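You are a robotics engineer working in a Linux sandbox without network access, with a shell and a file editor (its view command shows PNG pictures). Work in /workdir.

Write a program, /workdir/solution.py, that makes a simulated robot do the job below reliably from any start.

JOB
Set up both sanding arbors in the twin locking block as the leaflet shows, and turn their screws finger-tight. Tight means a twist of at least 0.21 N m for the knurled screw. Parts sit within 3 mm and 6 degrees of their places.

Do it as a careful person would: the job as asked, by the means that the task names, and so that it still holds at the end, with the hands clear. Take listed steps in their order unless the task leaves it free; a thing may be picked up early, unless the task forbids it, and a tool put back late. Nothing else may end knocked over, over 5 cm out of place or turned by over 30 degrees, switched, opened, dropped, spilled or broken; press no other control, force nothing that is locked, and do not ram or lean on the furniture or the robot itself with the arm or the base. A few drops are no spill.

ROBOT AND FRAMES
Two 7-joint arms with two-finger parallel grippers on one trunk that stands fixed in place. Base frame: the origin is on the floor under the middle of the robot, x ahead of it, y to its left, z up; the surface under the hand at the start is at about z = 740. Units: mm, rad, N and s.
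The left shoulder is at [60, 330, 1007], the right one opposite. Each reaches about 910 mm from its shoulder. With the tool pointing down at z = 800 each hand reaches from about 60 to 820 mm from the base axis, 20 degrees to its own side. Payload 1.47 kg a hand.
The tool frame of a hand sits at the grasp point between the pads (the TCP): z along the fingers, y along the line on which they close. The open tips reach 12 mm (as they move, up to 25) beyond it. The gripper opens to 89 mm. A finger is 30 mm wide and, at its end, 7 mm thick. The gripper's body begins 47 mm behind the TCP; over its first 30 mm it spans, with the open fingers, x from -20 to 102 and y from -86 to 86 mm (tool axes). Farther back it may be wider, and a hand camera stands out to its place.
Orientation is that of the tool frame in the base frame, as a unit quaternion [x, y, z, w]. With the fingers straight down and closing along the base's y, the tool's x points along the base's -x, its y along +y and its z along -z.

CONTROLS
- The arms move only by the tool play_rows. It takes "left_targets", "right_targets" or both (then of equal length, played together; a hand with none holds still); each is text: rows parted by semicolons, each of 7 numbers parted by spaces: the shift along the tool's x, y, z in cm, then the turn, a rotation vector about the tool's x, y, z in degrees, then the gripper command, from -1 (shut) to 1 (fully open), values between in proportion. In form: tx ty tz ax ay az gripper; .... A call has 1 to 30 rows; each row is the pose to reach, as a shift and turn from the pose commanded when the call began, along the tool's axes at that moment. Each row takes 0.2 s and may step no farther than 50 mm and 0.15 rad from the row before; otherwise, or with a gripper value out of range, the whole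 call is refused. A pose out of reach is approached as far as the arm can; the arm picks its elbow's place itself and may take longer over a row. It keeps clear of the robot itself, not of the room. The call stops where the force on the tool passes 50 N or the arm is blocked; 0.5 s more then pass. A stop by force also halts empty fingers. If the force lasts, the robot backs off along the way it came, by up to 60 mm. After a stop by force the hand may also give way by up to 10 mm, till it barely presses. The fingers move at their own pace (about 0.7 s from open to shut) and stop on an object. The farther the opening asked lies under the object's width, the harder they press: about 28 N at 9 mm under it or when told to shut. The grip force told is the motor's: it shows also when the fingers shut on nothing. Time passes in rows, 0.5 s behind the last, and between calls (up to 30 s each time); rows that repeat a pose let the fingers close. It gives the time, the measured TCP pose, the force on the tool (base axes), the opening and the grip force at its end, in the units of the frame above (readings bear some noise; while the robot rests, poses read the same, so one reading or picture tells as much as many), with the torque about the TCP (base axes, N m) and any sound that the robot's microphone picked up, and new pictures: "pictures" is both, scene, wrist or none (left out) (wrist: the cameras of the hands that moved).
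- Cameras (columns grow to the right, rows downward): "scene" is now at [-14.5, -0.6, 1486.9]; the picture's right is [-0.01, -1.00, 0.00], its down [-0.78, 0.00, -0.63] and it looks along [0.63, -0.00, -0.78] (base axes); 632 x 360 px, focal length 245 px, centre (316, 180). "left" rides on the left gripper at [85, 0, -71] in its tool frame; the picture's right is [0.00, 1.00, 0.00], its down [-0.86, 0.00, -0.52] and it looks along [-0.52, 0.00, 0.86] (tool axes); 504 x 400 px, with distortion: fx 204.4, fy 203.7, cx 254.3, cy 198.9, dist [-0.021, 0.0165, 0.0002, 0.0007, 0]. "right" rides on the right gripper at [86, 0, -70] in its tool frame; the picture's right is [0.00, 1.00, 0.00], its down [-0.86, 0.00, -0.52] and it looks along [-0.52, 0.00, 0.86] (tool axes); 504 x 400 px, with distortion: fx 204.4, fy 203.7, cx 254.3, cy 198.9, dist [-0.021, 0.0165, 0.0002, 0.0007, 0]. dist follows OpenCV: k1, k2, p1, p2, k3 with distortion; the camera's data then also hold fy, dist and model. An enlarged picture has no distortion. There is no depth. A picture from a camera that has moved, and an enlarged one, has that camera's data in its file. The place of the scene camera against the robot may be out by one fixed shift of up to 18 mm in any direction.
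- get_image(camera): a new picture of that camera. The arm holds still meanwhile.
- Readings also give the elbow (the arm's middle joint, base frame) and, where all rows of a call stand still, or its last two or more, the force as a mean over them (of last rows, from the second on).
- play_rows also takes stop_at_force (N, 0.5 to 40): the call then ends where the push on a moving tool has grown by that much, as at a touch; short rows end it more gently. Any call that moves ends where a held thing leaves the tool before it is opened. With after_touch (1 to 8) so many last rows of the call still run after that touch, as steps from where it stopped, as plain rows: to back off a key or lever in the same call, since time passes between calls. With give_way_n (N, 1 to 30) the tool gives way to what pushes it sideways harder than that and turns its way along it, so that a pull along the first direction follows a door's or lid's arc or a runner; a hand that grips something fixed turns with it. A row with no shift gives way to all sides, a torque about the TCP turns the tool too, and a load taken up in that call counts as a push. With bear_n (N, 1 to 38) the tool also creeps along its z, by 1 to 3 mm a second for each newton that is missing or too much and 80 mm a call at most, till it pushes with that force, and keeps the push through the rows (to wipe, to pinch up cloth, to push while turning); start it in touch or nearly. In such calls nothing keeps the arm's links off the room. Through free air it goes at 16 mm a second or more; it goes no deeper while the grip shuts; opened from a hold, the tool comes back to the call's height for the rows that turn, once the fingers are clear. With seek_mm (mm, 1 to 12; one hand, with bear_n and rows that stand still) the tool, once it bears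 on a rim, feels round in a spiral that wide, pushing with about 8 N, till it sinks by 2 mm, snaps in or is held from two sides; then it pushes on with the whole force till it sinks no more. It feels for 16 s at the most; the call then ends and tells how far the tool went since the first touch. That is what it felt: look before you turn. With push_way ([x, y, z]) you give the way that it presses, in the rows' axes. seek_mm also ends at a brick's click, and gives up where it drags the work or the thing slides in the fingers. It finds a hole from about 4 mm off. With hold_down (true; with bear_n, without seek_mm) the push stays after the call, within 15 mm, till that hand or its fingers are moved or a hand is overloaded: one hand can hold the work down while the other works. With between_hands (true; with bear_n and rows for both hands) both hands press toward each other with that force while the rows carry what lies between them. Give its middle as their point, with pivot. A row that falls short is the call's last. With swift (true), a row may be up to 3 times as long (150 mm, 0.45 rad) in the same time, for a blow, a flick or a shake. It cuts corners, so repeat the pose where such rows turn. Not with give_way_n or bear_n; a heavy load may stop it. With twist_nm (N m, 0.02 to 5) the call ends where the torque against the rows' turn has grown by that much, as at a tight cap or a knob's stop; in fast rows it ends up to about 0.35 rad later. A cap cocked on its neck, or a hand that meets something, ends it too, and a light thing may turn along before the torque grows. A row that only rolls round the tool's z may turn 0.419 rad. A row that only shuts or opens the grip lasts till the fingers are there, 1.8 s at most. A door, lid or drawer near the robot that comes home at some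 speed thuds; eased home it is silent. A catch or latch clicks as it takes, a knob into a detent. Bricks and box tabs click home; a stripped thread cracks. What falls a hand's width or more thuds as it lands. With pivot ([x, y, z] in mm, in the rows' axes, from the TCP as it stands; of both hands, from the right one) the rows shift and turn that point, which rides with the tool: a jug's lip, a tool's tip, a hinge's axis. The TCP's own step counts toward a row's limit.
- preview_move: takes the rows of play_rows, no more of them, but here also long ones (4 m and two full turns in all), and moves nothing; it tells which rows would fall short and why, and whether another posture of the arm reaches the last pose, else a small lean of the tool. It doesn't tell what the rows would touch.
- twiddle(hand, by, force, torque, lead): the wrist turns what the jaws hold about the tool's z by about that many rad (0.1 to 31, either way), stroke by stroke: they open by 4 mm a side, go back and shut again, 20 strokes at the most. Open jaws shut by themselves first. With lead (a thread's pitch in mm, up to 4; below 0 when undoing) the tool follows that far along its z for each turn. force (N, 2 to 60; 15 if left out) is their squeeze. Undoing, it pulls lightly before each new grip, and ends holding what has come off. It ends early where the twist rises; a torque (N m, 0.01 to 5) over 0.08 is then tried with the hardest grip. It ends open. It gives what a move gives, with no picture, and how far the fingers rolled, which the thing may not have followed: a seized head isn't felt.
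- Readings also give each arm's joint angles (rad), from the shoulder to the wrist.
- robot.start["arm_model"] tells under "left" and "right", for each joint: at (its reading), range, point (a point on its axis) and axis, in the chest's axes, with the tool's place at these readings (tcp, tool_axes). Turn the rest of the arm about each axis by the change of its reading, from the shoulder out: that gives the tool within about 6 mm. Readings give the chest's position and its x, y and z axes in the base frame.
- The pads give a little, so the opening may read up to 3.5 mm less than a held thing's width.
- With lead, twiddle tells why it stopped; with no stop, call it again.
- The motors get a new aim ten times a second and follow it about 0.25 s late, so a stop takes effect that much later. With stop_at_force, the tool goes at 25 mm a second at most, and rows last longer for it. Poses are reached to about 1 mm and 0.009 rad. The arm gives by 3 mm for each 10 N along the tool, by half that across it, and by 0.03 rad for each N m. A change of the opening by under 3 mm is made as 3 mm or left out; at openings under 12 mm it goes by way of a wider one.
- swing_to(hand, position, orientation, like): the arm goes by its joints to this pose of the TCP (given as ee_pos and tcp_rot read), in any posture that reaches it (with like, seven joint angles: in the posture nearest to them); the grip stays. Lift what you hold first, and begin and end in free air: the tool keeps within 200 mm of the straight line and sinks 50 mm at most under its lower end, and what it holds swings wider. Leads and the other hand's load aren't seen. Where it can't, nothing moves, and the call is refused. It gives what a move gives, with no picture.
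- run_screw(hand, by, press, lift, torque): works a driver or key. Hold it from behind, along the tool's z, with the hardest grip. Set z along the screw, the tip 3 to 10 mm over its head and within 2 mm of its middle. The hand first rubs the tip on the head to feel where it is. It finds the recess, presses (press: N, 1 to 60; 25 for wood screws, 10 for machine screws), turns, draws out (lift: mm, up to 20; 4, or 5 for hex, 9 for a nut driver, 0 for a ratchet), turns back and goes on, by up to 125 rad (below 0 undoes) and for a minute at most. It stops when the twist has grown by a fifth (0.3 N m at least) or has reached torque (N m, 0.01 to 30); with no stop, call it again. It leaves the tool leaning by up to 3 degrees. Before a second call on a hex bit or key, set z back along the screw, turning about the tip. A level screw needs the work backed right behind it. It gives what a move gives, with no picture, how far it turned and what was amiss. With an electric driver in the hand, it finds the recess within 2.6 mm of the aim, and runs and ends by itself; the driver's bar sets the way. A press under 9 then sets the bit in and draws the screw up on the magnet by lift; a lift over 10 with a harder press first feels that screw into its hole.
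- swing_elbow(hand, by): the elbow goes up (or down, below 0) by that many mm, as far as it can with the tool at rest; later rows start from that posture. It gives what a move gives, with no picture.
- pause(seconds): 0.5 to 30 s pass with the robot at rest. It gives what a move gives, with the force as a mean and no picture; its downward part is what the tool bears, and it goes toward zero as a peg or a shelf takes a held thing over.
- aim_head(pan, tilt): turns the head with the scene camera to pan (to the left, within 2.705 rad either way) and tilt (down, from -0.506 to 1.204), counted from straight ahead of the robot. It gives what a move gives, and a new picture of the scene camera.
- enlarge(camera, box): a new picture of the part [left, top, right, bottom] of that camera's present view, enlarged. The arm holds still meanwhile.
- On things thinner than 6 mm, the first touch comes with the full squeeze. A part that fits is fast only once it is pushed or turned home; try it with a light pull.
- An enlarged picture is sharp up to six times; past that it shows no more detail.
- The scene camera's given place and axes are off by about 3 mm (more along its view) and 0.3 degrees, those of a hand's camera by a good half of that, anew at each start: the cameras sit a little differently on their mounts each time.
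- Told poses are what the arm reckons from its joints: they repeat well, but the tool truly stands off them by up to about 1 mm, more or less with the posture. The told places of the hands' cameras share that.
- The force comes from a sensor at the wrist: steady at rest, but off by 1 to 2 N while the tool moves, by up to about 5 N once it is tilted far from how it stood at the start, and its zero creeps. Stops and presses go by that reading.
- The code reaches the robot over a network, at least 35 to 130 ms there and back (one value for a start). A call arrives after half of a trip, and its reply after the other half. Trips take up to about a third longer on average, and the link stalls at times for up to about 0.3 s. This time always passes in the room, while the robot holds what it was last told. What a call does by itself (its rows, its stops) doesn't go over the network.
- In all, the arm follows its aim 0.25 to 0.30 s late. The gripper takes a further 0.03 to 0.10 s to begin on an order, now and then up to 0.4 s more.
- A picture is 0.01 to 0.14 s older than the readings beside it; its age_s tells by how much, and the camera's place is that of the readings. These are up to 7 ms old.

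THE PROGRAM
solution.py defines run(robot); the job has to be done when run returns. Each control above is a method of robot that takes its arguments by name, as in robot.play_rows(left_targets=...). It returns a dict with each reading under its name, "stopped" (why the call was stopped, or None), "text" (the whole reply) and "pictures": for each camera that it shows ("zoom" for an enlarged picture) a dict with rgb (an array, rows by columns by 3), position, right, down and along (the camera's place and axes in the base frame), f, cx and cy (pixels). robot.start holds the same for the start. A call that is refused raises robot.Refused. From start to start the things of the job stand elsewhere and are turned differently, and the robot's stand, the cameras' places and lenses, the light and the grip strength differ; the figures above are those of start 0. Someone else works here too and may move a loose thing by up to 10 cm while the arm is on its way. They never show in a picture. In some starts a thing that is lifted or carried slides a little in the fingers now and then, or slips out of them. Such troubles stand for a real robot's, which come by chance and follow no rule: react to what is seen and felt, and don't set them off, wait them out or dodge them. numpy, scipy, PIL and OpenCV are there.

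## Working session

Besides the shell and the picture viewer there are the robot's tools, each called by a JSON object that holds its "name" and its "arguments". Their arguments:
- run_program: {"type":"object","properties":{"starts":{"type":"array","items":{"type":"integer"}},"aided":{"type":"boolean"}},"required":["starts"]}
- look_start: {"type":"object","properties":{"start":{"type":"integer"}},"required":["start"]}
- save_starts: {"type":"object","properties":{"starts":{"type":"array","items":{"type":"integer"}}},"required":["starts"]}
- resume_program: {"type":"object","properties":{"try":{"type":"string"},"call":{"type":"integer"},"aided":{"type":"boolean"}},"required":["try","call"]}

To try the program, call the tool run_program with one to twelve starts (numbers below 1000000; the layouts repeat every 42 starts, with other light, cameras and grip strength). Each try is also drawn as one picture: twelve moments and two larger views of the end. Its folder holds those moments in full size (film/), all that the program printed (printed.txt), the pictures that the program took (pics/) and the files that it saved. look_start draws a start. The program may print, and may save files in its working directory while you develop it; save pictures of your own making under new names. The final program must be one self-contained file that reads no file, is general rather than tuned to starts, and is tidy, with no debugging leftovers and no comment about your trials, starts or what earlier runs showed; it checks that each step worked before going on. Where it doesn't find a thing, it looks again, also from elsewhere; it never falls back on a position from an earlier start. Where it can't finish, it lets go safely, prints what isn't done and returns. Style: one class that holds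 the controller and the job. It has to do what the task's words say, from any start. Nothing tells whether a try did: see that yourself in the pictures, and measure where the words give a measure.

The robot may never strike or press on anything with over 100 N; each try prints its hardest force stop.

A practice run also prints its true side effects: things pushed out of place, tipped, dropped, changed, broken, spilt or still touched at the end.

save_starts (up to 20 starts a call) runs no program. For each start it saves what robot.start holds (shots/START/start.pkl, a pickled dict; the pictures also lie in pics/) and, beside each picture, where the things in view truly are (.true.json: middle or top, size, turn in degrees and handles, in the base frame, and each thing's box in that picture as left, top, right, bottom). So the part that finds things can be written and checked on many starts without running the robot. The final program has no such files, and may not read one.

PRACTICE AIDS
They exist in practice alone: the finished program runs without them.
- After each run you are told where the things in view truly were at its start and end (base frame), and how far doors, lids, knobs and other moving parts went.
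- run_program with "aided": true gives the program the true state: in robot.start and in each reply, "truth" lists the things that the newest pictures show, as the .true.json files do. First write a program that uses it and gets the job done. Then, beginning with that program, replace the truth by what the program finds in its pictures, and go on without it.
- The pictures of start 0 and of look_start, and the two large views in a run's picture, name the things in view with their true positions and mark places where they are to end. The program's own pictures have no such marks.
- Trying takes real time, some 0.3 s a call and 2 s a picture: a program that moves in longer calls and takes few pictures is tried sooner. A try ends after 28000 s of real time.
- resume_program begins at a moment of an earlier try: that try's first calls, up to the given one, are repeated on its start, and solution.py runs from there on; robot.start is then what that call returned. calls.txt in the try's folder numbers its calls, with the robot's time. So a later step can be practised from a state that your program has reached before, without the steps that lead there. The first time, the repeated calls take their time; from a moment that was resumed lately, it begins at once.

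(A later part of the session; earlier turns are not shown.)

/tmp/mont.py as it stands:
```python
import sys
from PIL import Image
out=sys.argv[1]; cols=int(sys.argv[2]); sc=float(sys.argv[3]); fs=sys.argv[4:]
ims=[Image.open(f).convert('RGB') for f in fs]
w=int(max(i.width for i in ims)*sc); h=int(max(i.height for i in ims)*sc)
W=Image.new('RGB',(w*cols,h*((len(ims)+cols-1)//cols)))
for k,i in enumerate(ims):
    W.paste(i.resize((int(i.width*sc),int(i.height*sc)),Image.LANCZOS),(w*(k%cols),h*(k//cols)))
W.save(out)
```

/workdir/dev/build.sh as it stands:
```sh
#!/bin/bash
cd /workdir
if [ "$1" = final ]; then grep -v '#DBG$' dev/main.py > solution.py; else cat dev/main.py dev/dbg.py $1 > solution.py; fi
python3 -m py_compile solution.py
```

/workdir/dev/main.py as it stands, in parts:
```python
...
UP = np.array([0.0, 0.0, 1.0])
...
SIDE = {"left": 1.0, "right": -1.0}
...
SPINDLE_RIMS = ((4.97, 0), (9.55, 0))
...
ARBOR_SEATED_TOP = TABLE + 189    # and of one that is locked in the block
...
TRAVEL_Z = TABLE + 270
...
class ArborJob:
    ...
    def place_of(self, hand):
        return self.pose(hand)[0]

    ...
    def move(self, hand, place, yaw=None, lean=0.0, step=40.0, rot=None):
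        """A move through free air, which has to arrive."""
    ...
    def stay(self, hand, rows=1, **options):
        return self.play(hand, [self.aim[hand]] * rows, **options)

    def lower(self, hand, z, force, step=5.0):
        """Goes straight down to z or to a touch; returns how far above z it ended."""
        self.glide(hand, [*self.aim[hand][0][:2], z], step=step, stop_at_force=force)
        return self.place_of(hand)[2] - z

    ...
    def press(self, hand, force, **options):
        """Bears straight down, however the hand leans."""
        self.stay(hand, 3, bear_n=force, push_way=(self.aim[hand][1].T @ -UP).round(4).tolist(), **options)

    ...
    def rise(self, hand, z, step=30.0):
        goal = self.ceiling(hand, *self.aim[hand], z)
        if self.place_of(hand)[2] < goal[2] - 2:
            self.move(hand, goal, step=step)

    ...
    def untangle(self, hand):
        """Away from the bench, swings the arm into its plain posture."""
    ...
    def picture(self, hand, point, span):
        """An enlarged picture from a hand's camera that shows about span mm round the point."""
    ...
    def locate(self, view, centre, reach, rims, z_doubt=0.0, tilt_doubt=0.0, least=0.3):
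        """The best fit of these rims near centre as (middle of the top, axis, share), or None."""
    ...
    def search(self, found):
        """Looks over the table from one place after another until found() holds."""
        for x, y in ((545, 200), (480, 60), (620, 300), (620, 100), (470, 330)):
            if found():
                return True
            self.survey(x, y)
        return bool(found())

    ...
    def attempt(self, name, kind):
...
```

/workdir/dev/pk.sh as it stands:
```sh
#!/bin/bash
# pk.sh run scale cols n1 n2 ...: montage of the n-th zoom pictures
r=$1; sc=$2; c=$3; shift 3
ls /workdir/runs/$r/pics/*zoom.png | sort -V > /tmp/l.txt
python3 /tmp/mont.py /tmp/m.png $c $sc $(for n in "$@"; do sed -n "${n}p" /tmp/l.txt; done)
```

View /workdir/runs/024_start51/film.png

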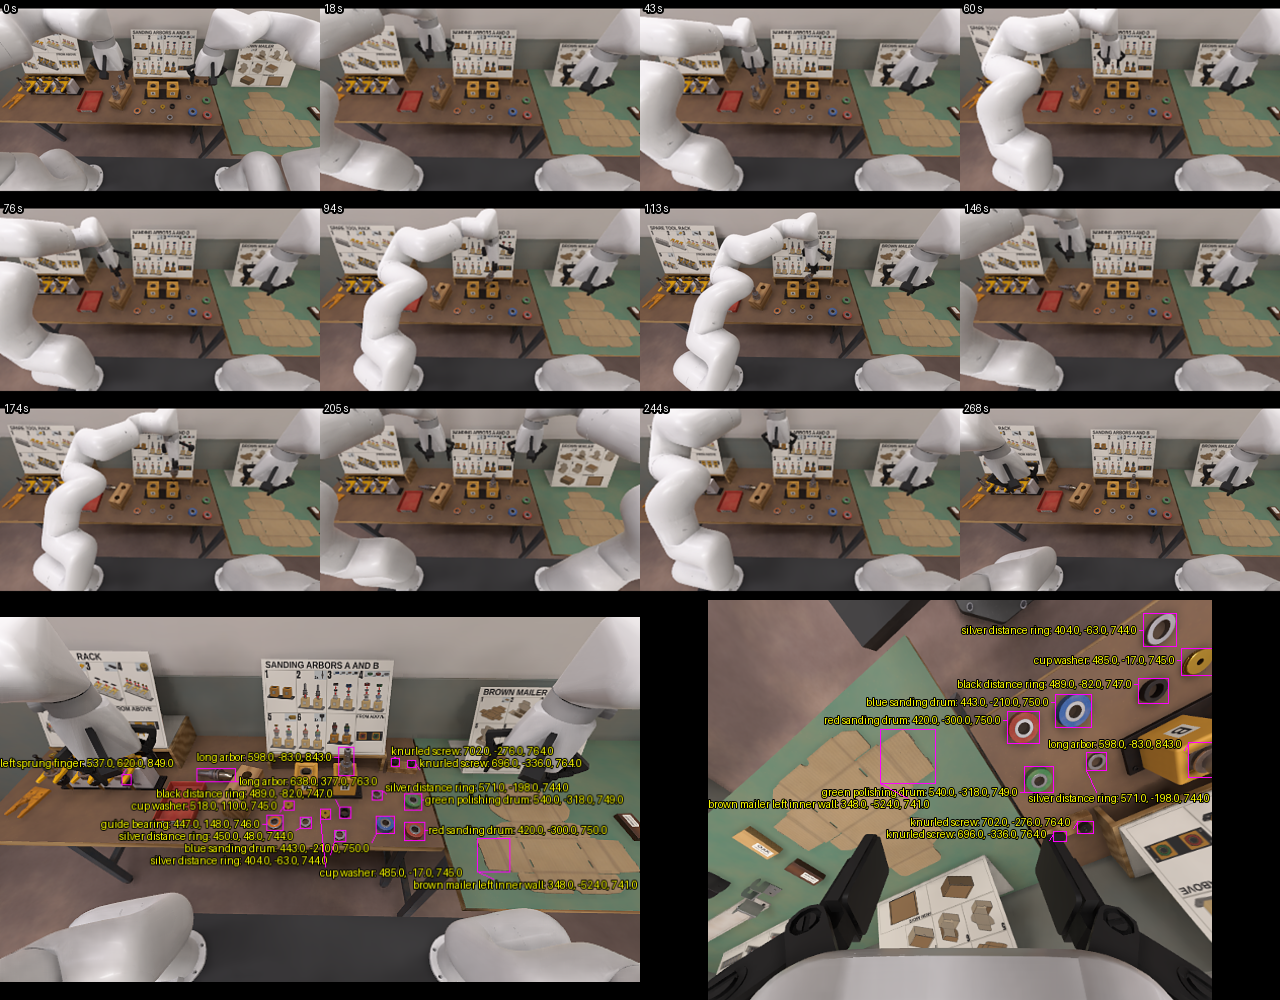

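```bash
cd /workdir; awk '/STEP B arbor/{f=1} f' runs/024_start51/log.txt | sed -n 18,90p | cut -c1-215; dev/pk.sh 024_start51 0.6 4 10 11 12 13 16 17 18 19
```

```text
[48] locate [586.4 252.  921. ] -> (array([587.48, 252.76, 918.86]), array([-0., -0.,  1.]), 0.9437878075987101) [0.97, 0.96, 0.95]
[51]   . l [586.5, 252.1, 959.2] yaw 122 F [0.1, 0.0, 0.5] Tz 0.0 w 60.0 0.0 j [0.3, 0.2, -0.2, 1.8, 0.0, 1.1, -0.9]   
[52]   . l [586.5, 252.3, 959.3] yaw 122 F [0.0, -0.1, 0.3] Tz 0.0 w 60.0 0.1 j [0.3, 0.2, -0.2, 1.8, 0.0, 1.1, -0.9]   
[53]   . l [586.5, 252.3, 959.3] yaw 122 F [0.0, -0.2, 0.4] Tz -0.01 w 60.0 0.1 j [0.3, 0.2, -0.2, 1.8, 0.0, 1.1, -0.9]   
[53]   . pic 8 left
[53] locate [586.4 252.  921. ] -> (array([587.8 , 251.44, 919.04]), array([ 0., -0.,  1.]), 1.0) [0.98, 0.97, 0.97]
[54]   . l [586.9, 252.5, 1010.0] yaw 122 F [0.4, -0.1, -0.2] Tz 0.0 w 60.0 0.1 j [0.3, 0.2, -0.2, 1.7, 0.0, 1.3, -0.9]   
[55]   . l [586.7, 252.5, 1010.9] yaw 122 F [-0.1, 0.0, 0.2] Tz -0.01 w 60.0 0.0 j [0.3, 0.2, -0.2, 1.7, 0.0, 1.3, -0.9]   
[55]   . pic 9 left
[55] locate [586.4 252.  921. ] -> (array([587.87, 251.37, 918.74]), array([ 0., -0.,  1.]), 1.0) [0.99, 0.99, 0.99]
[55] calib left [ 0.12 -1.27 -1.81] [-0.01 -0.18  0.02] [588.73 252.39 920.91] [-0.4  0.   0.9  0.   0.   0.3 -0.1 -0.4 -0.3  0.2 -0.  -0.4 -0.2  0.3  0.3  0.1 -0.6 -0.9 -0.  -0.8  0.1 -0.2]
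[60]   . l [598.1, 49.7, 1009.6] yaw -7 F [0.2, 0.0, 0.4] Tz -0.01 w 60.0 0.0 j [0.3, 0.5, 0.2, 1.3, -0.1, 1.4, -2.7]   
[61]   . l [598.5, 51.0, 958.2] yaw -7 F [-0.1, 0.1, 0.8] Tz 0.01 w 60.0 0.0 j [0.3, 0.5, 0.2, 1.4, -0.1, 1.2, -2.7]   
[61]   . pic 10 left
[61] locate [597.79  50.37 828.  ] -> (array([598.02,  48.75, 828.  ]), array([-0.,  0.,  1.]), 0.898469482238094) [0.9]
[62]   . l [598.0, 50.1, 1009.2] yaw -7 F [-0.1, -0.1, -0.3] Tz 0.0 w 60.0 0.1 j [0.3, 0.5, 0.2, 1.3, -0.1, 1.4, -2.7]   
[64]   . l [598.5, -81.7, 986.4] yaw -17 F [-0.2, 0.1, 0.4] Tz 0.0 w 60.0 0.0 j [0.6, 0.9, 0.3, 0.7, -0.2, 1.6, -2.7]   
[65]   . l [597.8, -81.0, 957.5] yaw -17 F [0.2, 0.2, 0.0] Tz 0.0 w 60.0 0.0 j [0.5, 0.9, 0.3, 0.8, -0.2, 1.5, -2.7]   
[65]   . pic 11 left
[65] locate [598.07 -81.39 828.  ] -> (array([598.49, -83.  , 828.  ]), array([-0.,  0.,  1.]), 0.90625) [0.91]
[66]   . l [597.3, -81.0, 986.8] yaw -17 F [-0.1, 0.0, 0.6] Tz 0.0 w 60.0 0.0 j [0.5, 0.9, 0.3, 0.7, -0.2, 1.6, -2.7]   
[69]   . l [562.2, 249.5, 970.5] yaw 6 F [0.0, -0.1, 0.3] Tz -0.01 w 60.0 0.0 j [0.1, 0.1, 0.1, 1.9, -0.0, 1.1, -2.9]   
[70]   . l [562.2, 249.4, 970.4] yaw 6 F [-0.1, -0.2, 0.4] Tz 0.0 w 60.0 0.0 j [0.1, 0.1, 0.1, 1.9, -0.0, 1.1, -2.9]   
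[70]   . pic 12 left
[70] locate [586.4 252.  921. ] -> (array([589.71, 252.35, 920.58]), array([0., 0., 1.]), 0.8688598877439896) [0.93, 0.93, 0.92]
[70] flats (11.123864891953218, 5.697768145465634, array([589.71, 252.35, 920.58]))
[70] carry 96.67 12.0 -10.92
[75]   . l [590.3, 252.0, 965.5] yaw 97 F [0.0, 0.0, 0.4] Tz -0.01 w 49.9 0.1 j [0.1, 0.2, -0.0, 1.8, 0.2, 1.1, -1.5]   
[75]   . l [590.2, 251.9, 965.5] yaw 97 F [-0.1, 0.2, 0.4] Tz -0.01 w 49.9 0.0 j [0.1, 0.2, -0.0, 1.8, 0.2, 1.1, -1.5]   
[80]   . l [590.3, 252.1, 894.6] yaw 97 F [-0.1, 0.1, 0.4] Tz 0.01 w 49.9 0.0 j [0.1, 0.3, -0.0, 1.9, 0.3, 0.9, -1.5] {'stop_at_force': 7}  
[81]   . l [589.8, 251.9, 894.5] yaw 97 F [-1.9, -0.6, 0.3] Tz 0.01 w 22.1 27.7 j [0.1, 0.3, -0.0, 1.9, 0.3, 0.9, -1.5]   
[81] grasp 22 22.1 27.7
[84]   . l [590.2, 252.2, 1010.2] yaw 97 F [0.1, 0.1, -6.2] Tz -0.01 w 21.1 27.5 j [0.1, 0.2, -0.0, 1.7, 0.2, 1.2, -1.5]   
[87]   . l [598.8, -82.2, 1008.7] yaw 86 F [-0.4, 1.5, -5.9] Tz 0.0 w 20.4 28.0 j [0.5, 0.7, 0.1, 1.0, 0.1, 1.4, -1.0]   
[88]   . l [599.0, -83.5, 1010.4] yaw 86 F [0.0, 1.3, -5.4] Tz 0.01 w 20.4 28.3 j [0.5, 0.7, 0.1, 1.0, 0.1, 1.4, -1.0]   
[89]   . l [598.9, -83.5, 1009.9] yaw 86 F [0.0, 1.1, -5.7] Tz 0.0 w 20.4 27.9 j [0.5, 0.7, 0.1, 1.0, 0.1, 1.4, -1.0]   
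[89]   . pic 13 left
[89] locate [ 599.22  -83.83 1035.75] -> (array([ 596.04,  -83.37, 1027.79]), array([0., 0., 1.]), 0.24958319876653454) [0.22, 0.21, 0.21]
[89] arbor in hand [ 0.  0. 26.] None
[90]   . l [599.0, -82.5, 1003.0] yaw 86 F [-0.1, 0.7, -5.7] Tz -0.01 w 20.4 27.7 j [0.5, 0.7, 0.1, 1.0, 0.1, 1.3, -1.0]   
[92]   . l [598.9, -84.2, 993.2] yaw 86 F [-0.3, -0.4, -3.1] Tz 0.0 w 20.4 27.6 j [0.5, 0.7, 0.1, 1.0, 0.1, 1.3, -1.0] {'stop_at_force': 12} stopped in row 7 (left hand): the force on the tool changed by as much as 
[92]   . newkey stopped in row 7 (left hand) the force on the tool changed by as much as was asked; the commanded pose now li
[92] arbor left 90.2
[93]   . l [598.8, -82.4, 994.5] yaw 86 F [-0.4, 0.4, -5.9] Tz 0.0 w 20.4 28.0 j [0.5, 0.7, 0.1, 1.0, 0.1, 1.3, -1.0] {'twist_nm': 0.4}  
[94]   . l [598.9, -84.2, 993.0] yaw 86 F [-0.7, -0.6, 4.0] Tz 0.03 w 20.4 28.1 j [0.5, 0.7, 0.1, 1.0, 0.1, 1.3, -1.0] {'bear_n': 9, 'push_way': [-0.2055, 0.0028, 0.9787], 'give_way_n': 3}  
[94] arbor twist 0 90.0
[95]   . l [599.7, -83.8, 993.1] yaw 92 F [0.9, -0.9, 3.5] Tz -0.07 w 20.4 28.0 j [0.5, 0.7, 0.1, 1.1, 0.1, 1.3, -0.9] {'twist_nm': 0.4}  
[96]   . l [599.5, -83.6, 993.1] yaw 92 F [1.4, -1.5, 2.9] Tz -0.06 w 20.4 27.3 j [0.5, 0.7, 0.1, 1.1, 0.1, 1.3, -0.9] {'bear_n': 9, 'push_way': [-0.2084, 0.0111, 0.978], 'give_way_n': 3}  
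[96] arbor twist 6 90.1
[97]   . l [597.9, -82.6, 992.9] yaw 80 F [-1.4, -0.9, 1.6] Tz 0.05 w 20.4 27.8 j [0.5, 0.7, 0.2, 1.0, 0.1, 1.4, -1.1] {'twist_nm': 0.4}  
[99]   . l [598.3, -82.6, 992.9] yaw 80 F [-1.6, -0.9, 2.8] Tz 0.05 w 20.4 27.7 j [0.5, 0.7, 0.2, 0.9, 0.1, 1.4, -1.1] {'bear_n': 9, 'push_way': [-0.2117, -0.0164, 0.9772], 'give_way_n': 3}  
[99] arbor twist -6 89.9
[101]   . l [599.2, -82.4, 992.6] yaw 100 F [1.5, 0.2, -1.1] Tz -0.06 w 20.4 27.8 j [0.5, 0.6, 0.1, 1.1, 0.1, 1.2, -0.8] {'twist_nm': 0.4}  
[102]   . l [599.3, -83.1, 992.7] yaw 100 F [1.4, -0.5, 3.3] Tz -0.02 w 20.4 27.3 j [0.5, 0.6, 0.1, 1.1, 0.1, 1.2, -0.8] {'bear_n': 9, 'push_way': [-0.2048, 0.0165, 0.9787], 'give_way_n': 3}  
[102] arbor twist 14 89.7
[104]   . l [599.3, -82.4, 991.6] yaw 72 F [-0.2, 0.1, -4.4] Tz 0.01 w 20.4 28.1 j [0.5, 0.8, 0.2, 0.9, 0.1, 1.4, -1.3] {'twist_nm': 0.4}  
[105]   . l [599.3, -81.7, 983.4] yaw 72 F [-0.4, 1.4, -5.7] Tz 0.03 w 20.4 28.3 j [0.5, 0.8, 0.2, 0.9, 0.1, 1.4, -1.3] {'bear_n': 9, 'push_way': [-0.2146, -0.0059, 0.9767], 'give_way_n': 3}  
[105] arbor twist -14 80.4
[108]   . l [598.8, -82.3, 986.0] yaw 111 F [0.3, 1.7, -5.4] Tz -0.04 w 20.4 27.8 j [0.6, 0.6, 0.1, 1.2, 0.1, 1.2, -0.6] {'twist_nm': 0.4}  
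[109]   . l [598.7, -82.3, 977.6] yaw 110 F [-0.1, 2.2, -5.1] Tz -0.04 w 20.4 28.1 j [0.6, 0.6, 0.1, 1.2, 0.1, 1.1, -0.6] {'bear_n': 9, 'push_way': [-0.2081, 0.0024, 0.9781], 'give_way_n': 3}  
[109] arbor twist 25 74.6
[111]   . l [598.4, -81.1, 979.8] yaw 61 F [-1.0, 2.5, -4.6] Tz 0.09 w 20.4 27.7 j [0.5, 0.8, 0.3, 0.8, 0.0, 1.5, -1.4] {'twist_nm': 0.4}  
[113]   . l [598.8, -81.7, 973.5] yaw 61 F [-0.1, 1.2, -4.5] Tz 0.01 w 20.4 28.0 j [0.5, 0.8, 0.3, 0.9, 0.0, 1.5, -1.4] {'bear_n': 9, 'push_way': [-0.2081, -0.0012, 0.9781], 'give_way_n': 3}  
[113] arbor twist -25 70.5
[113] SETBACK Setback('the arbor does not go into its socket')
[115]   . l [598.7, -82.6, 1003.6] yaw 61 F [-0.4, 0.2, -6.3] Tz 0.01 w 20.4 28.1 j [0.5, 0.9, 0.3, 0.7, 0.0, 1.6, -1.4]   
[118]   . l [589.0, 252.1, 1008.0] yaw 97 F [-0.2, 0.0, -6.2] Tz 0.0 w 20.4 27.6 j [-0.0, 0.2, 0.1, 1.7, 0.2, 1.2, -1.5]   
[119]   . l [590.0, 252.1, 1008.8] yaw 97 F [-0.1, -0.1, -6.1] Tz -0.01 w 20.4 28.0 j [-0.0, 0.2, 0.1, 1.7, 0.2, 1.2, -1.5]   
[120]   . l [590.0, 251.8, 1007.2] yaw 97 F [0.1, 0.2, -4.8] Tz 0.01 w 20.4 28.0 j [-0.0, 0.2, 0.1, 1.7, 0.2, 1.2, -1.5] {'stop_at_force': 9} stopped in row 4 (left hand): the force on the tool changed by as much as
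[120]   . newkey stopped in row 4 (left hand) the force on the tool changed by as much as was asked; the commanded pose now li
[138]   . l [587.5, 256.1, 1007.7] yaw 96 F [-0.9, 0.1, 0.0] Tz -0.01 w 20.4 27.7 j [-0.0, 0.2, 0.1, 1.7, 0.2, 1.2, -1.5] {'bear_n': 6, 'push_way': [-0.2128, 0.0028, 0.9771], 'seek_mm': 5}  
[138]   . newkey the left tool went since the first touch [-2.8, 4.2, 0.6]
[140]   . l [587.4, 256.1, 1007.6] yaw 96 F [-0.2, 0.1, 0.2] Tz 0.01 w 49.9 0.0 j [-0.0, 0.2, 0.1, 1.7, 0.2, 1.2, -1.5]   thud
```

View /tmp/m.png

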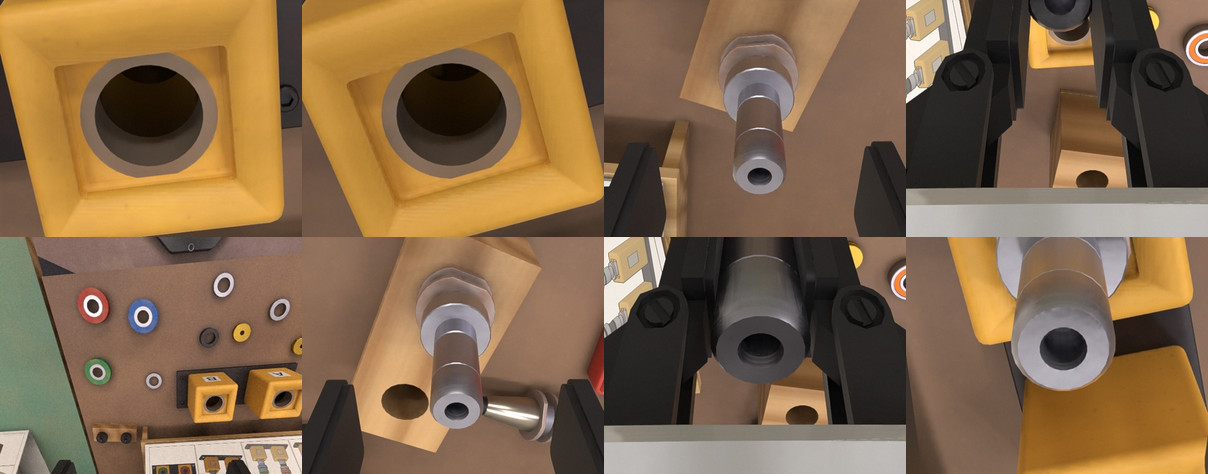

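```bash
cd /workdir; for d in runs/02[234]_start* runs/017_start*; do echo -n "$(basename $d) "; grep -h "arbor in hand\|arbor left\|\] flats\|\] carry" $d/log.txt | sed -E 's/^\[[0-9]+\] //; s/flats \((-?[0-9]+\.[0-9])[0-9]*, ([0-9]+\.[0-9])[0-9]*,.*/F \1 (\2)/; s/arbor in hand (\[[^]]*\]).*/H\1/; s/arbor left/L/; s/carry/C/' | tr -s ' ' | tr '\n' ';' | cut -c1-230; echo; done | grep -v '^$'
```

```text
022_start11 F -13.0 (5.3);C 68.86 12.0 13.16;H[-0.9 -0.3 26.75];L 0.85;F -38.3 (2.9);F 64.3 (1.0);C 9.25 0.0 38.51;H[-1.32 0.03 26.02];L 0.62;
022_start13 F 21.1 (5.0);C 108.67 12.0 -20.88;H[-0.25 0.55 25.81];L 8.21;F 46.7 (2.9);F 45.3 (4.9);C 33.07 0.0 -45.06;H[-0.47 0.04 26.6 ];L 1.2;
022_start14 F 26.7 (4.8);C 112.15 12.0 -26.59;H[ 0.51 0.89 26.62];L 0.42;F 1.9 (5.5);C 5.17 0.0 -1.77;H[-1.11 -0.49 27.2 ];L 0.4;
022_start16 F 8.2 (5.4);C 90.56 12.0 -8.08;H[ 0.09 -0.49 27.35];L 0.95;F -17.3 (5.3);C 7.14 0.0 17.54;H[-1.78 -0.49 26.43];L 0.33;
022_start18 F 34.2 (4.7);C 149.04 24.0 -33.91;H[-0.72 0.87 27.19];L 0.49;F 9.3 (5.8);C 95.13 12.0 -9.03;H[-0.37 -1.16 26.47];L 0.37;
022_start19 F 16.4 (5.4);C 100.31 12.0 -16.24;H[ 0.66 0.54 26.85];L -0.05;F -9.8 (6.2);C 11.24 0.0 10.05;H[-1.54 -1.53 26.74];L 7.44;
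022_start2 F 31.7 (4.3);C 115.58 12.0 -31.69;H[-0.22 0.38 26.6 ];L 0.0;F 7.1 (5.1);C 1.9 0.0 -7.09;H[ 0.4 0.03 26.12];L -0.08;
022_start7 F 27.5 (4.4);C 114.75 12.0 -27.32;H[ 0.68 1.21 26.69];L 7.99;F 52.5 (2.4);F 51.5 (3.8);C 40.77 0.0 -51.29;H[-0.94 -0.38 26.21];L 0.61;
023_start12 F 12.7 (7.9);C 96.57 12.0 -12.76;H[-0.23 0.73 26.81];L 0.01;F 37.7 (4.2);C 30.1 0.0 -37.78;H[-1.2 0.14 27.11];L 8.01;
023_start13 F 20.7 (6.3);C 103.69 12.0 -20.52;H[-0.05 0.43 27.12];L 8.92;F 46.2 (2.4);F 45.2 (3.8);C 33.05 0.0 -45.06;H[-0.49 0.18 26.8 ];L 1.1;
023_start15 F 19.7 (5.7);C 105.49 12.0 -19.57;H[-0.05 0.92 27.1 ];L 0.4;F -5.5 (8.5);C 4.7 0.0 5.67;H[-1.83 0.17 27.13];L 0.03;
023_start17 F 25.6 (4.0);C 107.74 12.0 -25.78;H[ 1.02 0.74 26.84];L 0.34;F 0.3 (7.4);C 6.31 0.0 -0.45;H[-1.63 -0.82 26.26];L 0.16;
023_start18 F 34.7 (4.8);C 149.04 24.0 -34.66;H[-0.72 0.45 26.92];L 0.42;F 9.5 (5.8);C 95.1 12.0 -9.44;H[-0.36 0.17 27.31];L 0.61;
023_start19 F 15.7 (5.6);C 100.32 12.0 -15.79;H[ 0.52 0.34 26.55];L 0.65;F -9.7 (5.2);C 11.21 0.0 9.78;H[-1.59 -1.45 27.29];L 0.19;
023_start3 F 24.6 (4.6);C 109.78 12.0 -24.64;H[-0.12 -0.34 26.44];L 0.34;F -0.3 (5.2);C 2.78 0.0 0.39;H[-0.67 -0.01 27.21];L 0.21;
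023_start4 F 12.5 (5.0);C 99.03 12.0 -12.49;H[-0.19 0.37 26.14];L -0.06;F 37.4 (2.9);F 35.9 (5.7);C 27.88 0.0 -35.86;H[-2.08 0.86 26.36];L -0.24;
023_start42 F 24.0 (5.4);C 108.0 12.0 -23.97;H[-1.07 0.21 26.91];L 0.41;F 49.5 (2.4);F 48.7 (5.0);C 37.51 0.0 -48.63;H[-0.52 1.25 26.14];L 0.24;
023_start9 F 10.5 (6.6);C 91.62 12.0 -10.44;H[-0.13 -0.07 26.44];L 0.94;F -14.1 (5.2);C 7.78 0.0 14.21;H[-0.98 -0.8 26.55];L 0.85;
024_start43 F 29.3 (4.4);C 111.17 12.0 -29.56;H[-0.06 -0.64 26.55];L 0.45;F 4.3 (6.0);C 3.38 0.0 -4.57;H[-1.19 0.08 26.97];L 0.17;
024_start44 F 31.4 (5.1);C 115.56 12.0 -31.51;H[ 0.42 1.85 26.83];L 8.23;F 6.7 (6.6);C 1.85 0.0 -6.83;H[-0.13 0.05 26.8 ];L 8.4;
024_start45 F 24.6 (4.5);C 109.68 12.0 -24.38;H[ 0.92 1.02 26.08];L 7.78;F -1.4 (5.0);C 2.64 0.0 1.76;H[-0.39 -0.61 25.57];L 0.07;
024_start46 F 12.0 (6.0);C 94.05 12.0 -12.12;H[-0.14 -0.65 27.43];L 7.53;F 37.5 (3.4);C 27.8 0.0 -37.62;H[-1.72 0.37 26.32];L 0.12;
024_start47 F 37.8 (5.0);C 119.63 12.0 -37.81;H[ 0.46 1.14 26.51];L 0.31;F 12.8 (6.5);C 5.44 0.0 -12.77;H[-1.31 0.38 26.21];L 0.31;
024_start48 F 26.7 (5.2);C 109.24 12.0 -26.66;H[-0.06 -0.41 26.24];L 0.84;F 52.9 (2.3);F 51.0 (4.2);C 40.52 0.0 -50.9;H[-0.81 0.18 25.89];L 0.39;
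024_start49 F 26.9 (4.8);C 109.69 12.0 -26.93;H[ 0.08 1.13 27.84];L 0.64;F 53.2 (1.9);F 50.6 (3.7);C 40.72 0.0 -50.68;H[-0.89 0.3 27.09];L 0.29;
024_start50 F 4.0 (5.9);C 89.55 12.0 -3.82;H[-0.08 -0.32 27.46];L 0.96;F -20.8 (4.8);C 12.44 0.0 21.04;H[-1.4 -1.05 27.02];L 0.92;
024_start51 F 11.1 (5.6);C 96.67 12.0 -10.92;H[ 0. 0. 26.];L 90.2;F -15.5 (4.6);C 67.75 12.0 15.78;H[ 0.15 0.57 27.25];L 8.05;
024_start52 F 5.2 (6.4);C 90.32 12.0 -5.32;H[-0.58 -0.16 27.15];L 0.55;F 30.2 (4.6);C 21.82 0.0 -30.26;H[-0.89 0.56 26.6 ];L 0.6;
024_start53 F -13.2 (6.1);C 68.81 12.0 13.12;H[ 0.82 0.5 27.35];L 7.85;F -38.9 (3.1);C 9.14 0.0 38.8;H[-0.07 -1.09 27.94];L 0.24;
024_start60 F 34.9 (4.7);C 149.0 24.0 -34.75;H[-0.19 1.83 27. ];L 8.1;F 9.8 (5.9);C 95.1 12.0 -9.67;H[ 0.67 0.31 27.37];L 0.47;
017_start0 F 23.7 (4.9);C 107.94 12.0 -23.77;H[-0.37 0.28 26.36];L 7.56;F 49.6 (2.9);F 49.0 (4.5);C 37.42 0.0 -49.06;H[-0.4 0.49 25.96];L 0.06;
017_start1 F 29.7 (4.5);C 116.05 12.0 -30.09;H[-0.58 2.2 27.61];L 0.41;F 4.6 (6.4);C 3.37 0.0 -4.96;H[-0.1 0.26 24.63];L 0.23;
017_start10 F 5.8 (6.3);C 90.29 12.0 -5.89;H[ 0.01 -0.67 27.07];L 0.37;F 30.3 (5.3);C 21.84 0.0 -30.37;H[-1.37 -0.07 26.87];L -0.03;
017_start11 F -12.9 (5.7);C 68.84 12.0 12.85;H[-0.91 -0.68 26.88];L 0.78;F -37.9 (3.5);C 9.23 0.0 37.81;H[-1.47 -0.51 25.83];L 0.63;
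017_start2 F 31.7 (4.2);C 115.61 12.0 -31.71;H[-0.2 0.13 26.42];L 0.32;F 6.3 (4.6);C 1.87 0.0 -6.38;H[ 0.12 0.48 24.68];L 0.08;
017_start3 F 24.4 (4.9);C 109.8 12.0 -24.42;H[ 0.11 -0.06 27.22];L 0.12;F -0.4 (6.0);C 2.75 0.0 0.51;H[-1.36 0.07 26.15];L 0.25;
017_start5 F 38.2 (3.3);C 124.64 12.0 -38.09;H[ 0.98 2.53 27.65];L 7.05;F 13.3 (5.1);C 5.36 0.0 -13.22;H[ 0.06 -0.48 25.17];L -0.93;
017_start6 F 26.5 (5.7);C 109.17 12.0 -26.81;H[ 1.24 0.87 26.89];L 0.19;F 52.9 (2.4);F 51.0 (4.5);C 40.42 0.0 -51.33;H[-1.16 -0.78 24.97];L -0.23;
017_start7 F 26.9 (4.8);C 109.75 12.0 -26.99;H[ 0.77 1.94 26.71];L 8.01;F 53.3 (2.2);F 51.3 (4.4);C 40.79 0.0 -51.42;H[-0.08 -0.41 26.68];L 0.28;
017_start8 F 4.0 (6.7);C 84.56 12.0 -3.93;H[-0.22 -0.6 26.94];L 5.64;F -20.8 (4.7);C 12.49 0.0 21.01;H[ 0.12 0.12 26.03];L 7.93;
```

```bash
cd /workdir; for s in 45 46; do awk '/\] carry/{f=1} f' runs/024_start$s/log.txt | sed -n 5,38p | sed -E 's/ j \[[^]]*\]//; s/.push_way.: \[[^]]*\]//' | cut -c1-170; echo; done; dev/pk.sh 024_start51 1 2 13 18
```

```text
[84]   . l [561.1, 238.6, 894.9] yaw 110 F [0.8, -0.1, 0.0] Tz 0.03 w 21.9 27.9   
[84] grasp 22 21.9 27.9
[87]   . l [560.6, 238.4, 1009.9] yaw 110 F [-0.4, 0.2, -6.8] Tz -0.01 w 21.9 27.6   
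[90]   . l [599.3, -84.0, 1009.8] yaw 85 F [-0.2, -0.1, -6.7] Tz -0.01 w 21.9 27.9   
[91]   . l [599.7, -83.8, 1010.4] yaw 85 F [-0.1, -0.1, -6.2] Tz -0.01 w 21.9 28.0   
[92]   . l [599.7, -83.8, 1010.6] yaw 85 F [-0.2, -0.2, -6.5] Tz -0.01 w 21.9 28.2   
[92]   . pic 13 left
[92] locate [ 598.87  -84.75 1036.99] -> (array([ 599.79,  -83.73, 1037.07]), array([0., 0., 1.]), 0.902932308614254) [0.76, 0.72, 0.64]
[92] arbor in hand [ 0.92  1.02 26.08] [0. 0. 1.]
[93]   . l [597.8, -85.5, 1004.5] yaw 85 F [-0.4, 0.1, -6.5] Tz 0.0 w 21.9 27.8   
[99]   . l [598.2, -84.8, 910.7] yaw 86 F [-0.4, 0.3, -5.1] Tz -0.01 w 21.9 28.2 {'stop_at_force': 12} stopped in row 25 (left hand): the force on the tool changed by as 
[99]   . newkey stopped in row 25 (left hand) the force on the tool changed by as much as was asked; the commanded pose now li
[99] arbor left 7.78
[100]   . l [597.5, -85.0, 912.1] yaw 85 F [0.1, 0.4, -6.4] Tz -0.02 w 21.9 28.1 {'twist_nm': 0.4}  
[101]   . l [598.2, -85.0, 910.7] yaw 85 F [-2.1, 3.0, 2.2] Tz -0.03 w 21.9 28.1 {'bear_n': 9, , 'give_way_n': 3}  
[101] arbor twist 0 7.78
[102]   . l [598.4, -84.9, 910.6] yaw 91 F [-0.8, 3.3, 0.9] Tz -0.04 w 21.9 28.1 {'twist_nm': 0.4}  
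[103]   . l [598.5, -84.7, 910.6] yaw 91 F [-1.4, 3.8, 3.1] Tz -0.03 w 21.9 27.9 {'bear_n': 9, , 'give_way_n': 3}  
[103] arbor twist 6 7.68
[104]   . l [598.8, -84.1, 910.3] yaw 79 F [0.5, 2.6, 0.4] Tz 0.04 w 21.9 27.9 {'twist_nm': 0.4}  
[105]   . l [598.9, -84.2, 910.3] yaw 79 F [-0.9, 3.8, 2.9] Tz 0.06 w 21.9 28.0 {'bear_n': 9, , 'give_way_n': 3}  
[105] arbor twist -6 7.38
[107]   . l [598.4, -84.8, 910.6] yaw 99 F [2.6, 0.3, 1.3] Tz -0.06 w 21.9 27.8 {'twist_nm': 0.4}  
[108]   . l [598.4, -84.8, 910.6] yaw 99 F [1.2, 1.1, 3.2] Tz -0.09 w 21.9 27.5 {'bear_n': 9, , 'give_way_n': 3}  
[108] arbor twist 14 7.68
[111]   . l [598.4, -83.5, 909.5] yaw 72 F [0.8, 2.5, 0.3] Tz 0.13 w 21.6 27.6 {'twist_nm': 0.4}  
[112]   . l [598.4, -83.5, 909.5] yaw 72 F [1.6, 1.5, 2.0] Tz 0.13 w 21.6 27.9 {'bear_n': 9, , 'give_way_n': 3}  
[112] arbor twist -14 6.58
[115]   . l [599.1, -84.1, 910.1] yaw 110 F [3.1, 0.1, -0.4] Tz -0.03 w 21.9 27.8 {'twist_nm': 0.4}  
[116]   . l [599.1, -84.4, 910.1] yaw 110 F [0.8, 2.0, 2.9] Tz -0.01 w 21.9 28.3 {'bear_n': 9, , 'give_way_n': 3}  
[116] arbor twist 25 7.18
[119]   . l [597.4, -85.4, 905.3] yaw 61 F [-2.6, 0.4, -10.2] Tz 0.23 w 21.9 27.7 {'twist_nm': 0.4}  
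[120]   . l [597.2, -85.7, 903.4] yaw 61 F [-4.7, 1.5, 1.1] Tz 0.12 w 21.9 27.9 {'bear_n': 9, , 'give_way_n': 3}  
[120] arbor twist -25 0.48

[79]   . l [499.5, 244.9, 893.8] yaw 94 F [0.2, 0.1, -0.3] Tz 0.01 w 21.5 27.7   
[79] grasp 22 21.5 27.7
[81]   . l [499.3, 244.9, 1009.6] yaw 94 F [-0.2, -0.2, -6.7] Tz 0.0 w 21.5 27.4   
[84]   . l [599.1, -82.4, 1009.1] yaw 82 F [0.1, 0.4, -6.4] Tz 0.0 w 21.5 27.8   
[85]   . l [598.2, -82.5, 1009.2] yaw 82 F [-0.3, 0.1, -6.4] Tz 0.0 w 21.5 27.9   
[86]   . l [598.2, -82.4, 1009.2] yaw 82 F [-0.3, 0.2, -6.4] Tz 0.0 w 21.5 27.9   
[86]   . pic 13 left
[86] locate [ 598.41  -81.34 1035.15] -> (array([ 598.27,  -81.99, 1036.58]), array([0., 0., 1.]), 0.8541666666666666) [0.71, 0.69, 0.56]
[86] arbor in hand [-0.14 -0.65 27.43] [0. 0. 1.]
[87]   . l [598.3, -81.3, 1004.6] yaw 82 F [-0.4, -0.5, -6.4] Tz 0.01 w 21.5 28.7   
[93]   . l [598.4, -82.4, 909.1] yaw 82 F [-0.2, -1.7, -4.3] Tz -0.01 w 21.5 27.8 {'stop_at_force': 12} stopped in row 25 (left hand): the force on the tool changed by as
[93]   . newkey stopped in row 25 (left hand) the force on the tool changed by as much as was asked; the commanded pose now li
[93] arbor left 7.53
[95]   . l [598.3, -80.7, 910.6] yaw 82 F [-0.2, -0.1, -6.5] Tz 0.0 w 21.5 28.3 {'twist_nm': 0.4}  
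[96]   . l [598.5, -83.9, 908.4] yaw 82 F [-0.2, -2.3, 2.9] Tz -0.01 w 21.5 28.1 {'bear_n': 9, , 'give_way_n': 3}  
[96] arbor twist 0 6.83
[97]   . l [598.3, -83.4, 908.6] yaw 88 F [0.2, -2.7, 0.4] Tz -0.01 w 21.5 28.4 {'twist_nm': 0.4}  
[98]   . l [598.3, -83.5, 908.5] yaw 88 F [-0.3, -2.0, 3.1] Tz -0.04 w 21.5 27.9 {'bear_n': 9, , 'give_way_n': 3}  
[98] arbor twist 6 6.93
[99]   . l [597.9, -82.7, 908.9] yaw 76 F [-0.1, -2.9, 1.4] Tz 0.04 w 21.5 27.9 {'twist_nm': 0.4}  
[100]   . l [597.9, -82.9, 908.9] yaw 76 F [-0.6, -2.4, 3.4] Tz 0.06 w 21.5 28.1 {'bear_n': 9, , 'give_way_n': 3}  
[100] arbor twist -6 7.33
[102]   . l [598.4, -81.7, 909.5] yaw 96 F [0.7, -1.5, 2.8] Tz -0.06 w 21.5 27.7 {'twist_nm': 0.4}  
[103]   . l [598.4, -81.7, 909.5] yaw 96 F [0.1, -1.5, 2.7] Tz -0.04 w 21.5 27.7 {'bear_n': 9, , 'give_way_n': 3}  
[103] arbor twist 14 7.93
[105]   . l [598.3, -79.8, 902.6] yaw 72 F [0.3, -1.4, -5.9] Tz 0.02 w 21.5 27.5 {'twist_nm': 0.4} stopped in row 7 (left hand): the torque grew by the amount asked; the 
[105]   . newkey stopped in row 7 (left hand) the torque grew by the amount asked; the commanded pose is now the measured one
[106]   . l [598.3, -80.0, 902.5] yaw 72 F [-2.0, -0.7, 3.8] Tz 0.07 w 21.5 27.7 {'bear_n': 9, , 'give_way_n': 3}  
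[106] arbor twist -14 0.93
[109]   . l [598.6, -79.2, 901.3] yaw 72 F [-0.5, 0.0, -0.2] Tz 0.01 w 49.6 0.0   
[111]   . l [599.0, -78.2, 973.1] yaw 72 F [-0.2, 0.0, -0.3] Tz 0.0 w 49.6 0.1   
[112]   . l [598.1, -79.7, 978.3] yaw 72 F [-0.3, 0.0, -0.3] Tz 0.0 w 49.6 0.0   
[113]   . l [598.1, -79.5, 977.9] yaw 72 F [-0.3, 0.1, -0.4] Tz 0.0 w 49.6 0.0   
[113]   . pic 14 left
```

View /tmp/m.png

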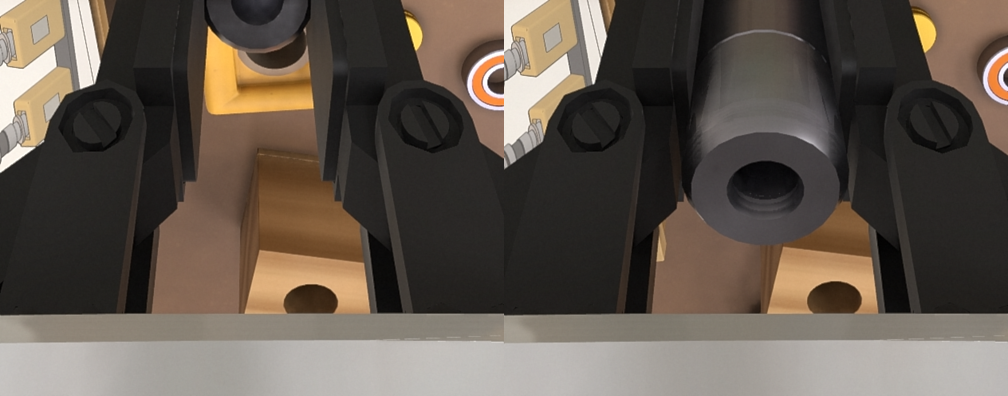

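```bash
cd /workdir; cat > /tmp/p2.py <<'E'

class P(ArborJob):
    def insert_arbor(self, hand, socket, yaw, lean):
        self.stay(hand)
        offset = 26 * UP
        view = self.picture(hand, self.place_of(hand) + offset, 50)
        fit = self.locate(view, view["tcp"] + offset, 8, SPINDLE_RIMS, z_doubt=6.0, tilt_doubt=2.0)
        offset = fit[0] - view["tcp"]
        self.move(hand, [*(socket - offset)[:2], TRAVEL_Z - 6], yaw, lean)
        seated = ARBOR_SEATED_TOP - offset[2]
        self.lower(hand, seated + 16, 12)
        for dx, dy, dt in ((0,0,0),(2,0,0),(-2,0,0),(0,2,0),(0,-2,0),(0,3.5,0),(0,-3.5,0),(0,0,3),(0,0,-3),(0,0,6),(0,0,-6),(0,0,10),(0,0,0)):
            self.move(hand, [*(socket - offset)[:2] + [dx, dy], seated + 22], yaw + dt, lean)
            left = self.lower(hand, seated - 4, 12) - 4
            out = [round(left, 1), self.place_of(hand)[:2] + offset[:2] - socket[:2]]
            if left > 2:
                t = self.state['clock']
                self.press(hand, 9, seek_mm=3)
                out += ['seek', round(self.place_of(hand)[2] - seated, 1), round(self.state['clock'] - t), self.place_of(hand)[:2] + offset[:2] - socket[:2], self.state[hand + '_ft_force']]
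            self.log('TRIAL', dx, dy, dt, *out)
            if (dx, dy, dt) != (0, 0, 0) or not hasattr(self, 'second'):
                self.second = True
                self.rise(hand, seated + 22, step=10)
        del self.second
    def run(self):
        self.to_do = [("B", "arbor"), ("A", "arbor"), ("A", "x")]
        for hand in SIDE: self.untangle(hand)
        self.search(lambda: self.sockets)
        for _ in range(2):
            self.attempt(*self.to_do[0]); self.to_do.pop(0)
def run(robot): P(robot).run()
E
dev/build.sh /tmp/p2.py
```

```text
(no output)
```

{"name": "run_program", "arguments": {"starts": [45,46], "aided": true}}

```text
start 45: the program ran to its end; ended at 517 s after 189 calls; force stops 0; side effects: none; picture: runs/025_start45/film.png
truly, at the start (base frame, mm): long arbor middle [470.0, 241.0, 835.0], turned -91.0 degrees; black distance ring middle [500.0, -76.0, 747.0], turned 114.0 degrees; guide bearing middle [443.0, 109.0, 746.0], turned 103.0 degrees; silver distance ring middle [543.0, -190.0, 744.0], turned 95.0 degrees; red sanding drum middle [448.0, -292.0, 750.0], turned 88.0 degrees; cup washer middle [619.0, 155.0, 745.0], turned 110.0 degrees; long arbor middle [560.0, 239.0, 835.0], turned -66.0 degrees; silver distance ring middle [409.0, 30.0, 744.0], turned 105.0 degrees; blue sanding drum middle [424.0, -138.0, 750.0], turned 92.0 degrees; silver distance ring middle [402.0, -70.0, 744.0], turned 89.0 degrees; green polishing drum middle [541.0, -285.0, 749.0], turned 108.0 degrees; cup washer middle [498.0, 31.0, 745.0], turned 60.0 degrees; knurled screw middle [642.0, -198.0, 764.0], turned 79.0 degrees; knurled screw middle [630.0, -257.0, 764.0], turned 79.0 degrees; arbor stand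 middle [515.0, 240.0, 780.0], turned -91.0 degrees; screw stand middle [636.0, -227.0, 753.0], turned -101.0 degrees
truly, at the end (base frame, mm): long arbor middle [598.0, 49.0, 843.0], turned -93.0 degrees; black distance ring middle [500.0, -76.0, 747.0], turned 114.0 degrees; guide bearing middle [443.0, 109.0, 746.0], turned 103.0 degrees; silver distance ring middle [543.0, -190.0, 744.0], turned 95.0 degrees; red sanding drum middle [448.0, -292.0, 750.0], turned 88.0 degrees; cup washer middle [619.0, 155.0, 745.0], turned 110.0 degrees; long arbor middle [598.0, -83.0, 843.0], turned -88.0 degrees; silver distance ring middle [409.0, 30.0, 744.0], turned 105.0 degrees; blue sanding drum middle [424.0, -138.0, 750.0], turned 92.0 degrees; silver distance ring middle [402.0, -70.0, 744.0], turned 89.0 degrees; green polishing drum middle [541.0, -285.0, 749.0], turned 108.0 degrees; cup washer middle [498.0, 31.0, 745.0], turned 60.0 degrees; knurled screw middle [642.0, -198.0, 764.0], turned 79.0 degrees; knurled screw middle [630.0, -257.0, 764.0], turned 79.0 degrees; arbor leaflet middle [783.0, -18.0, 953.0], turned -90.0 degrees; arbor stand middle [515.0, 240.0, 780.0], turned -91.0 degrees
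truly, parts that move: left sprung finger turns from 0 (shut) to 16 (open) degrees: -0 at the start, -0 to -0 on the way, -0 at the end; brown mailer left inner wall turns from 90 (shut) to 0 (open) degrees: 0 at the start, 0 to 0 on the way, 0 at the end

start 46: the program ran to its end; ended at 581 s after 240 calls; force stops 0; side effects: none; picture: runs/025_start46/film.png
truly, at the start (base frame, mm): long arbor middle [499.0, 245.0, 835.0], turned -78.0 degrees; black distance ring middle [491.0, -82.0, 747.0], turned 108.0 degrees; guide bearing middle [437.0, 145.0, 746.0], turned 87.0 degrees; silver distance ring middle [496.0, -158.0, 744.0], turned 68.0 degrees; red sanding drum middle [438.0, -320.0, 750.0], turned 59.0 degrees; cup washer middle [512.0, 106.0, 745.0], turned 57.0 degrees; long arbor middle [587.0, 263.0, 835.0], turned -53.0 degrees; silver distance ring middle [437.0, 37.0, 744.0], turned 62.0 degrees; blue sanding drum middle [424.0, -178.0, 750.0], turned 101.0 degrees; silver distance ring middle [418.0, -33.0, 744.0], turned 110.0 degrees; green polishing drum middle [571.0, -324.0, 749.0], turned 80.0 degrees; cup washer middle [498.0, -12.0, 745.0], turned 99.0 degrees; knurled screw middle [593.0, -189.0, 764.0], turned 90.0 degrees; knurled screw middle [593.0, -249.0, 764.0], turned 90.0 degrees; arbor stand middle [543.0, 254.0, 780.0], turned -78.0 degrees; screw stand middle [593.0, -219.0, 753.0], turned -90.0 degrees
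truly, at the end (base frame, mm): long arbor middle [598.0, -82.0, 843.0], turned -86.0 degrees; black distance ring middle [491.0, -82.0, 747.0], turned 108.0 degrees; guide bearing middle [437.0, 145.0, 746.0], turned 87.0 degrees; silver distance ring middle [496.0, -158.0, 744.0], turned 68.0 degrees; red sanding drum middle [438.0, -320.0, 750.0], turned 59.0 degrees; cup washer middle [512.0, 106.0, 745.0], turned 57.0 degrees; long arbor middle [599.0, 49.0, 843.0], turned -90.0 degrees; silver distance ring middle [437.0, 37.0, 744.0], turned 62.0 degrees; blue sanding drum middle [424.0, -178.0, 750.0], turned 101.0 degrees; silver distance ring middle [418.0, -33.0, 744.0], turned 110.0 degrees; green polishing drum middle [571.0, -324.0, 749.0], turned 80.0 degrees; cup washer middle [498.0, -12.0, 745.0], turned 99.0 degrees; knurled screw middle [593.0, -189.0, 764.0], turned 90.0 degrees; knurled screw middle [593.0, -249.0, 764.0], turned 90.0 degrees; arbor leaflet middle [787.0, -17.0, 953.0], turned -90.0 degrees; arbor stand middle [543.0, 255.0, 780.0], turned -78.0 degrees
truly, parts that move: left sprung finger turns from 0 (shut) to 16 (open) degrees: -0 at the start, -0 to -0 on the way, -0 at the end; brown mailer left inner wall turns from 90 (shut) to 0 (open) degrees: 0 at the start, 0 to 0 on the way, 0 at the end; brown mailer left wall top turns from 90 (shut) to 0 (open) degrees: 0 at the start, 0 to 0 on the way, 0 at the end
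```

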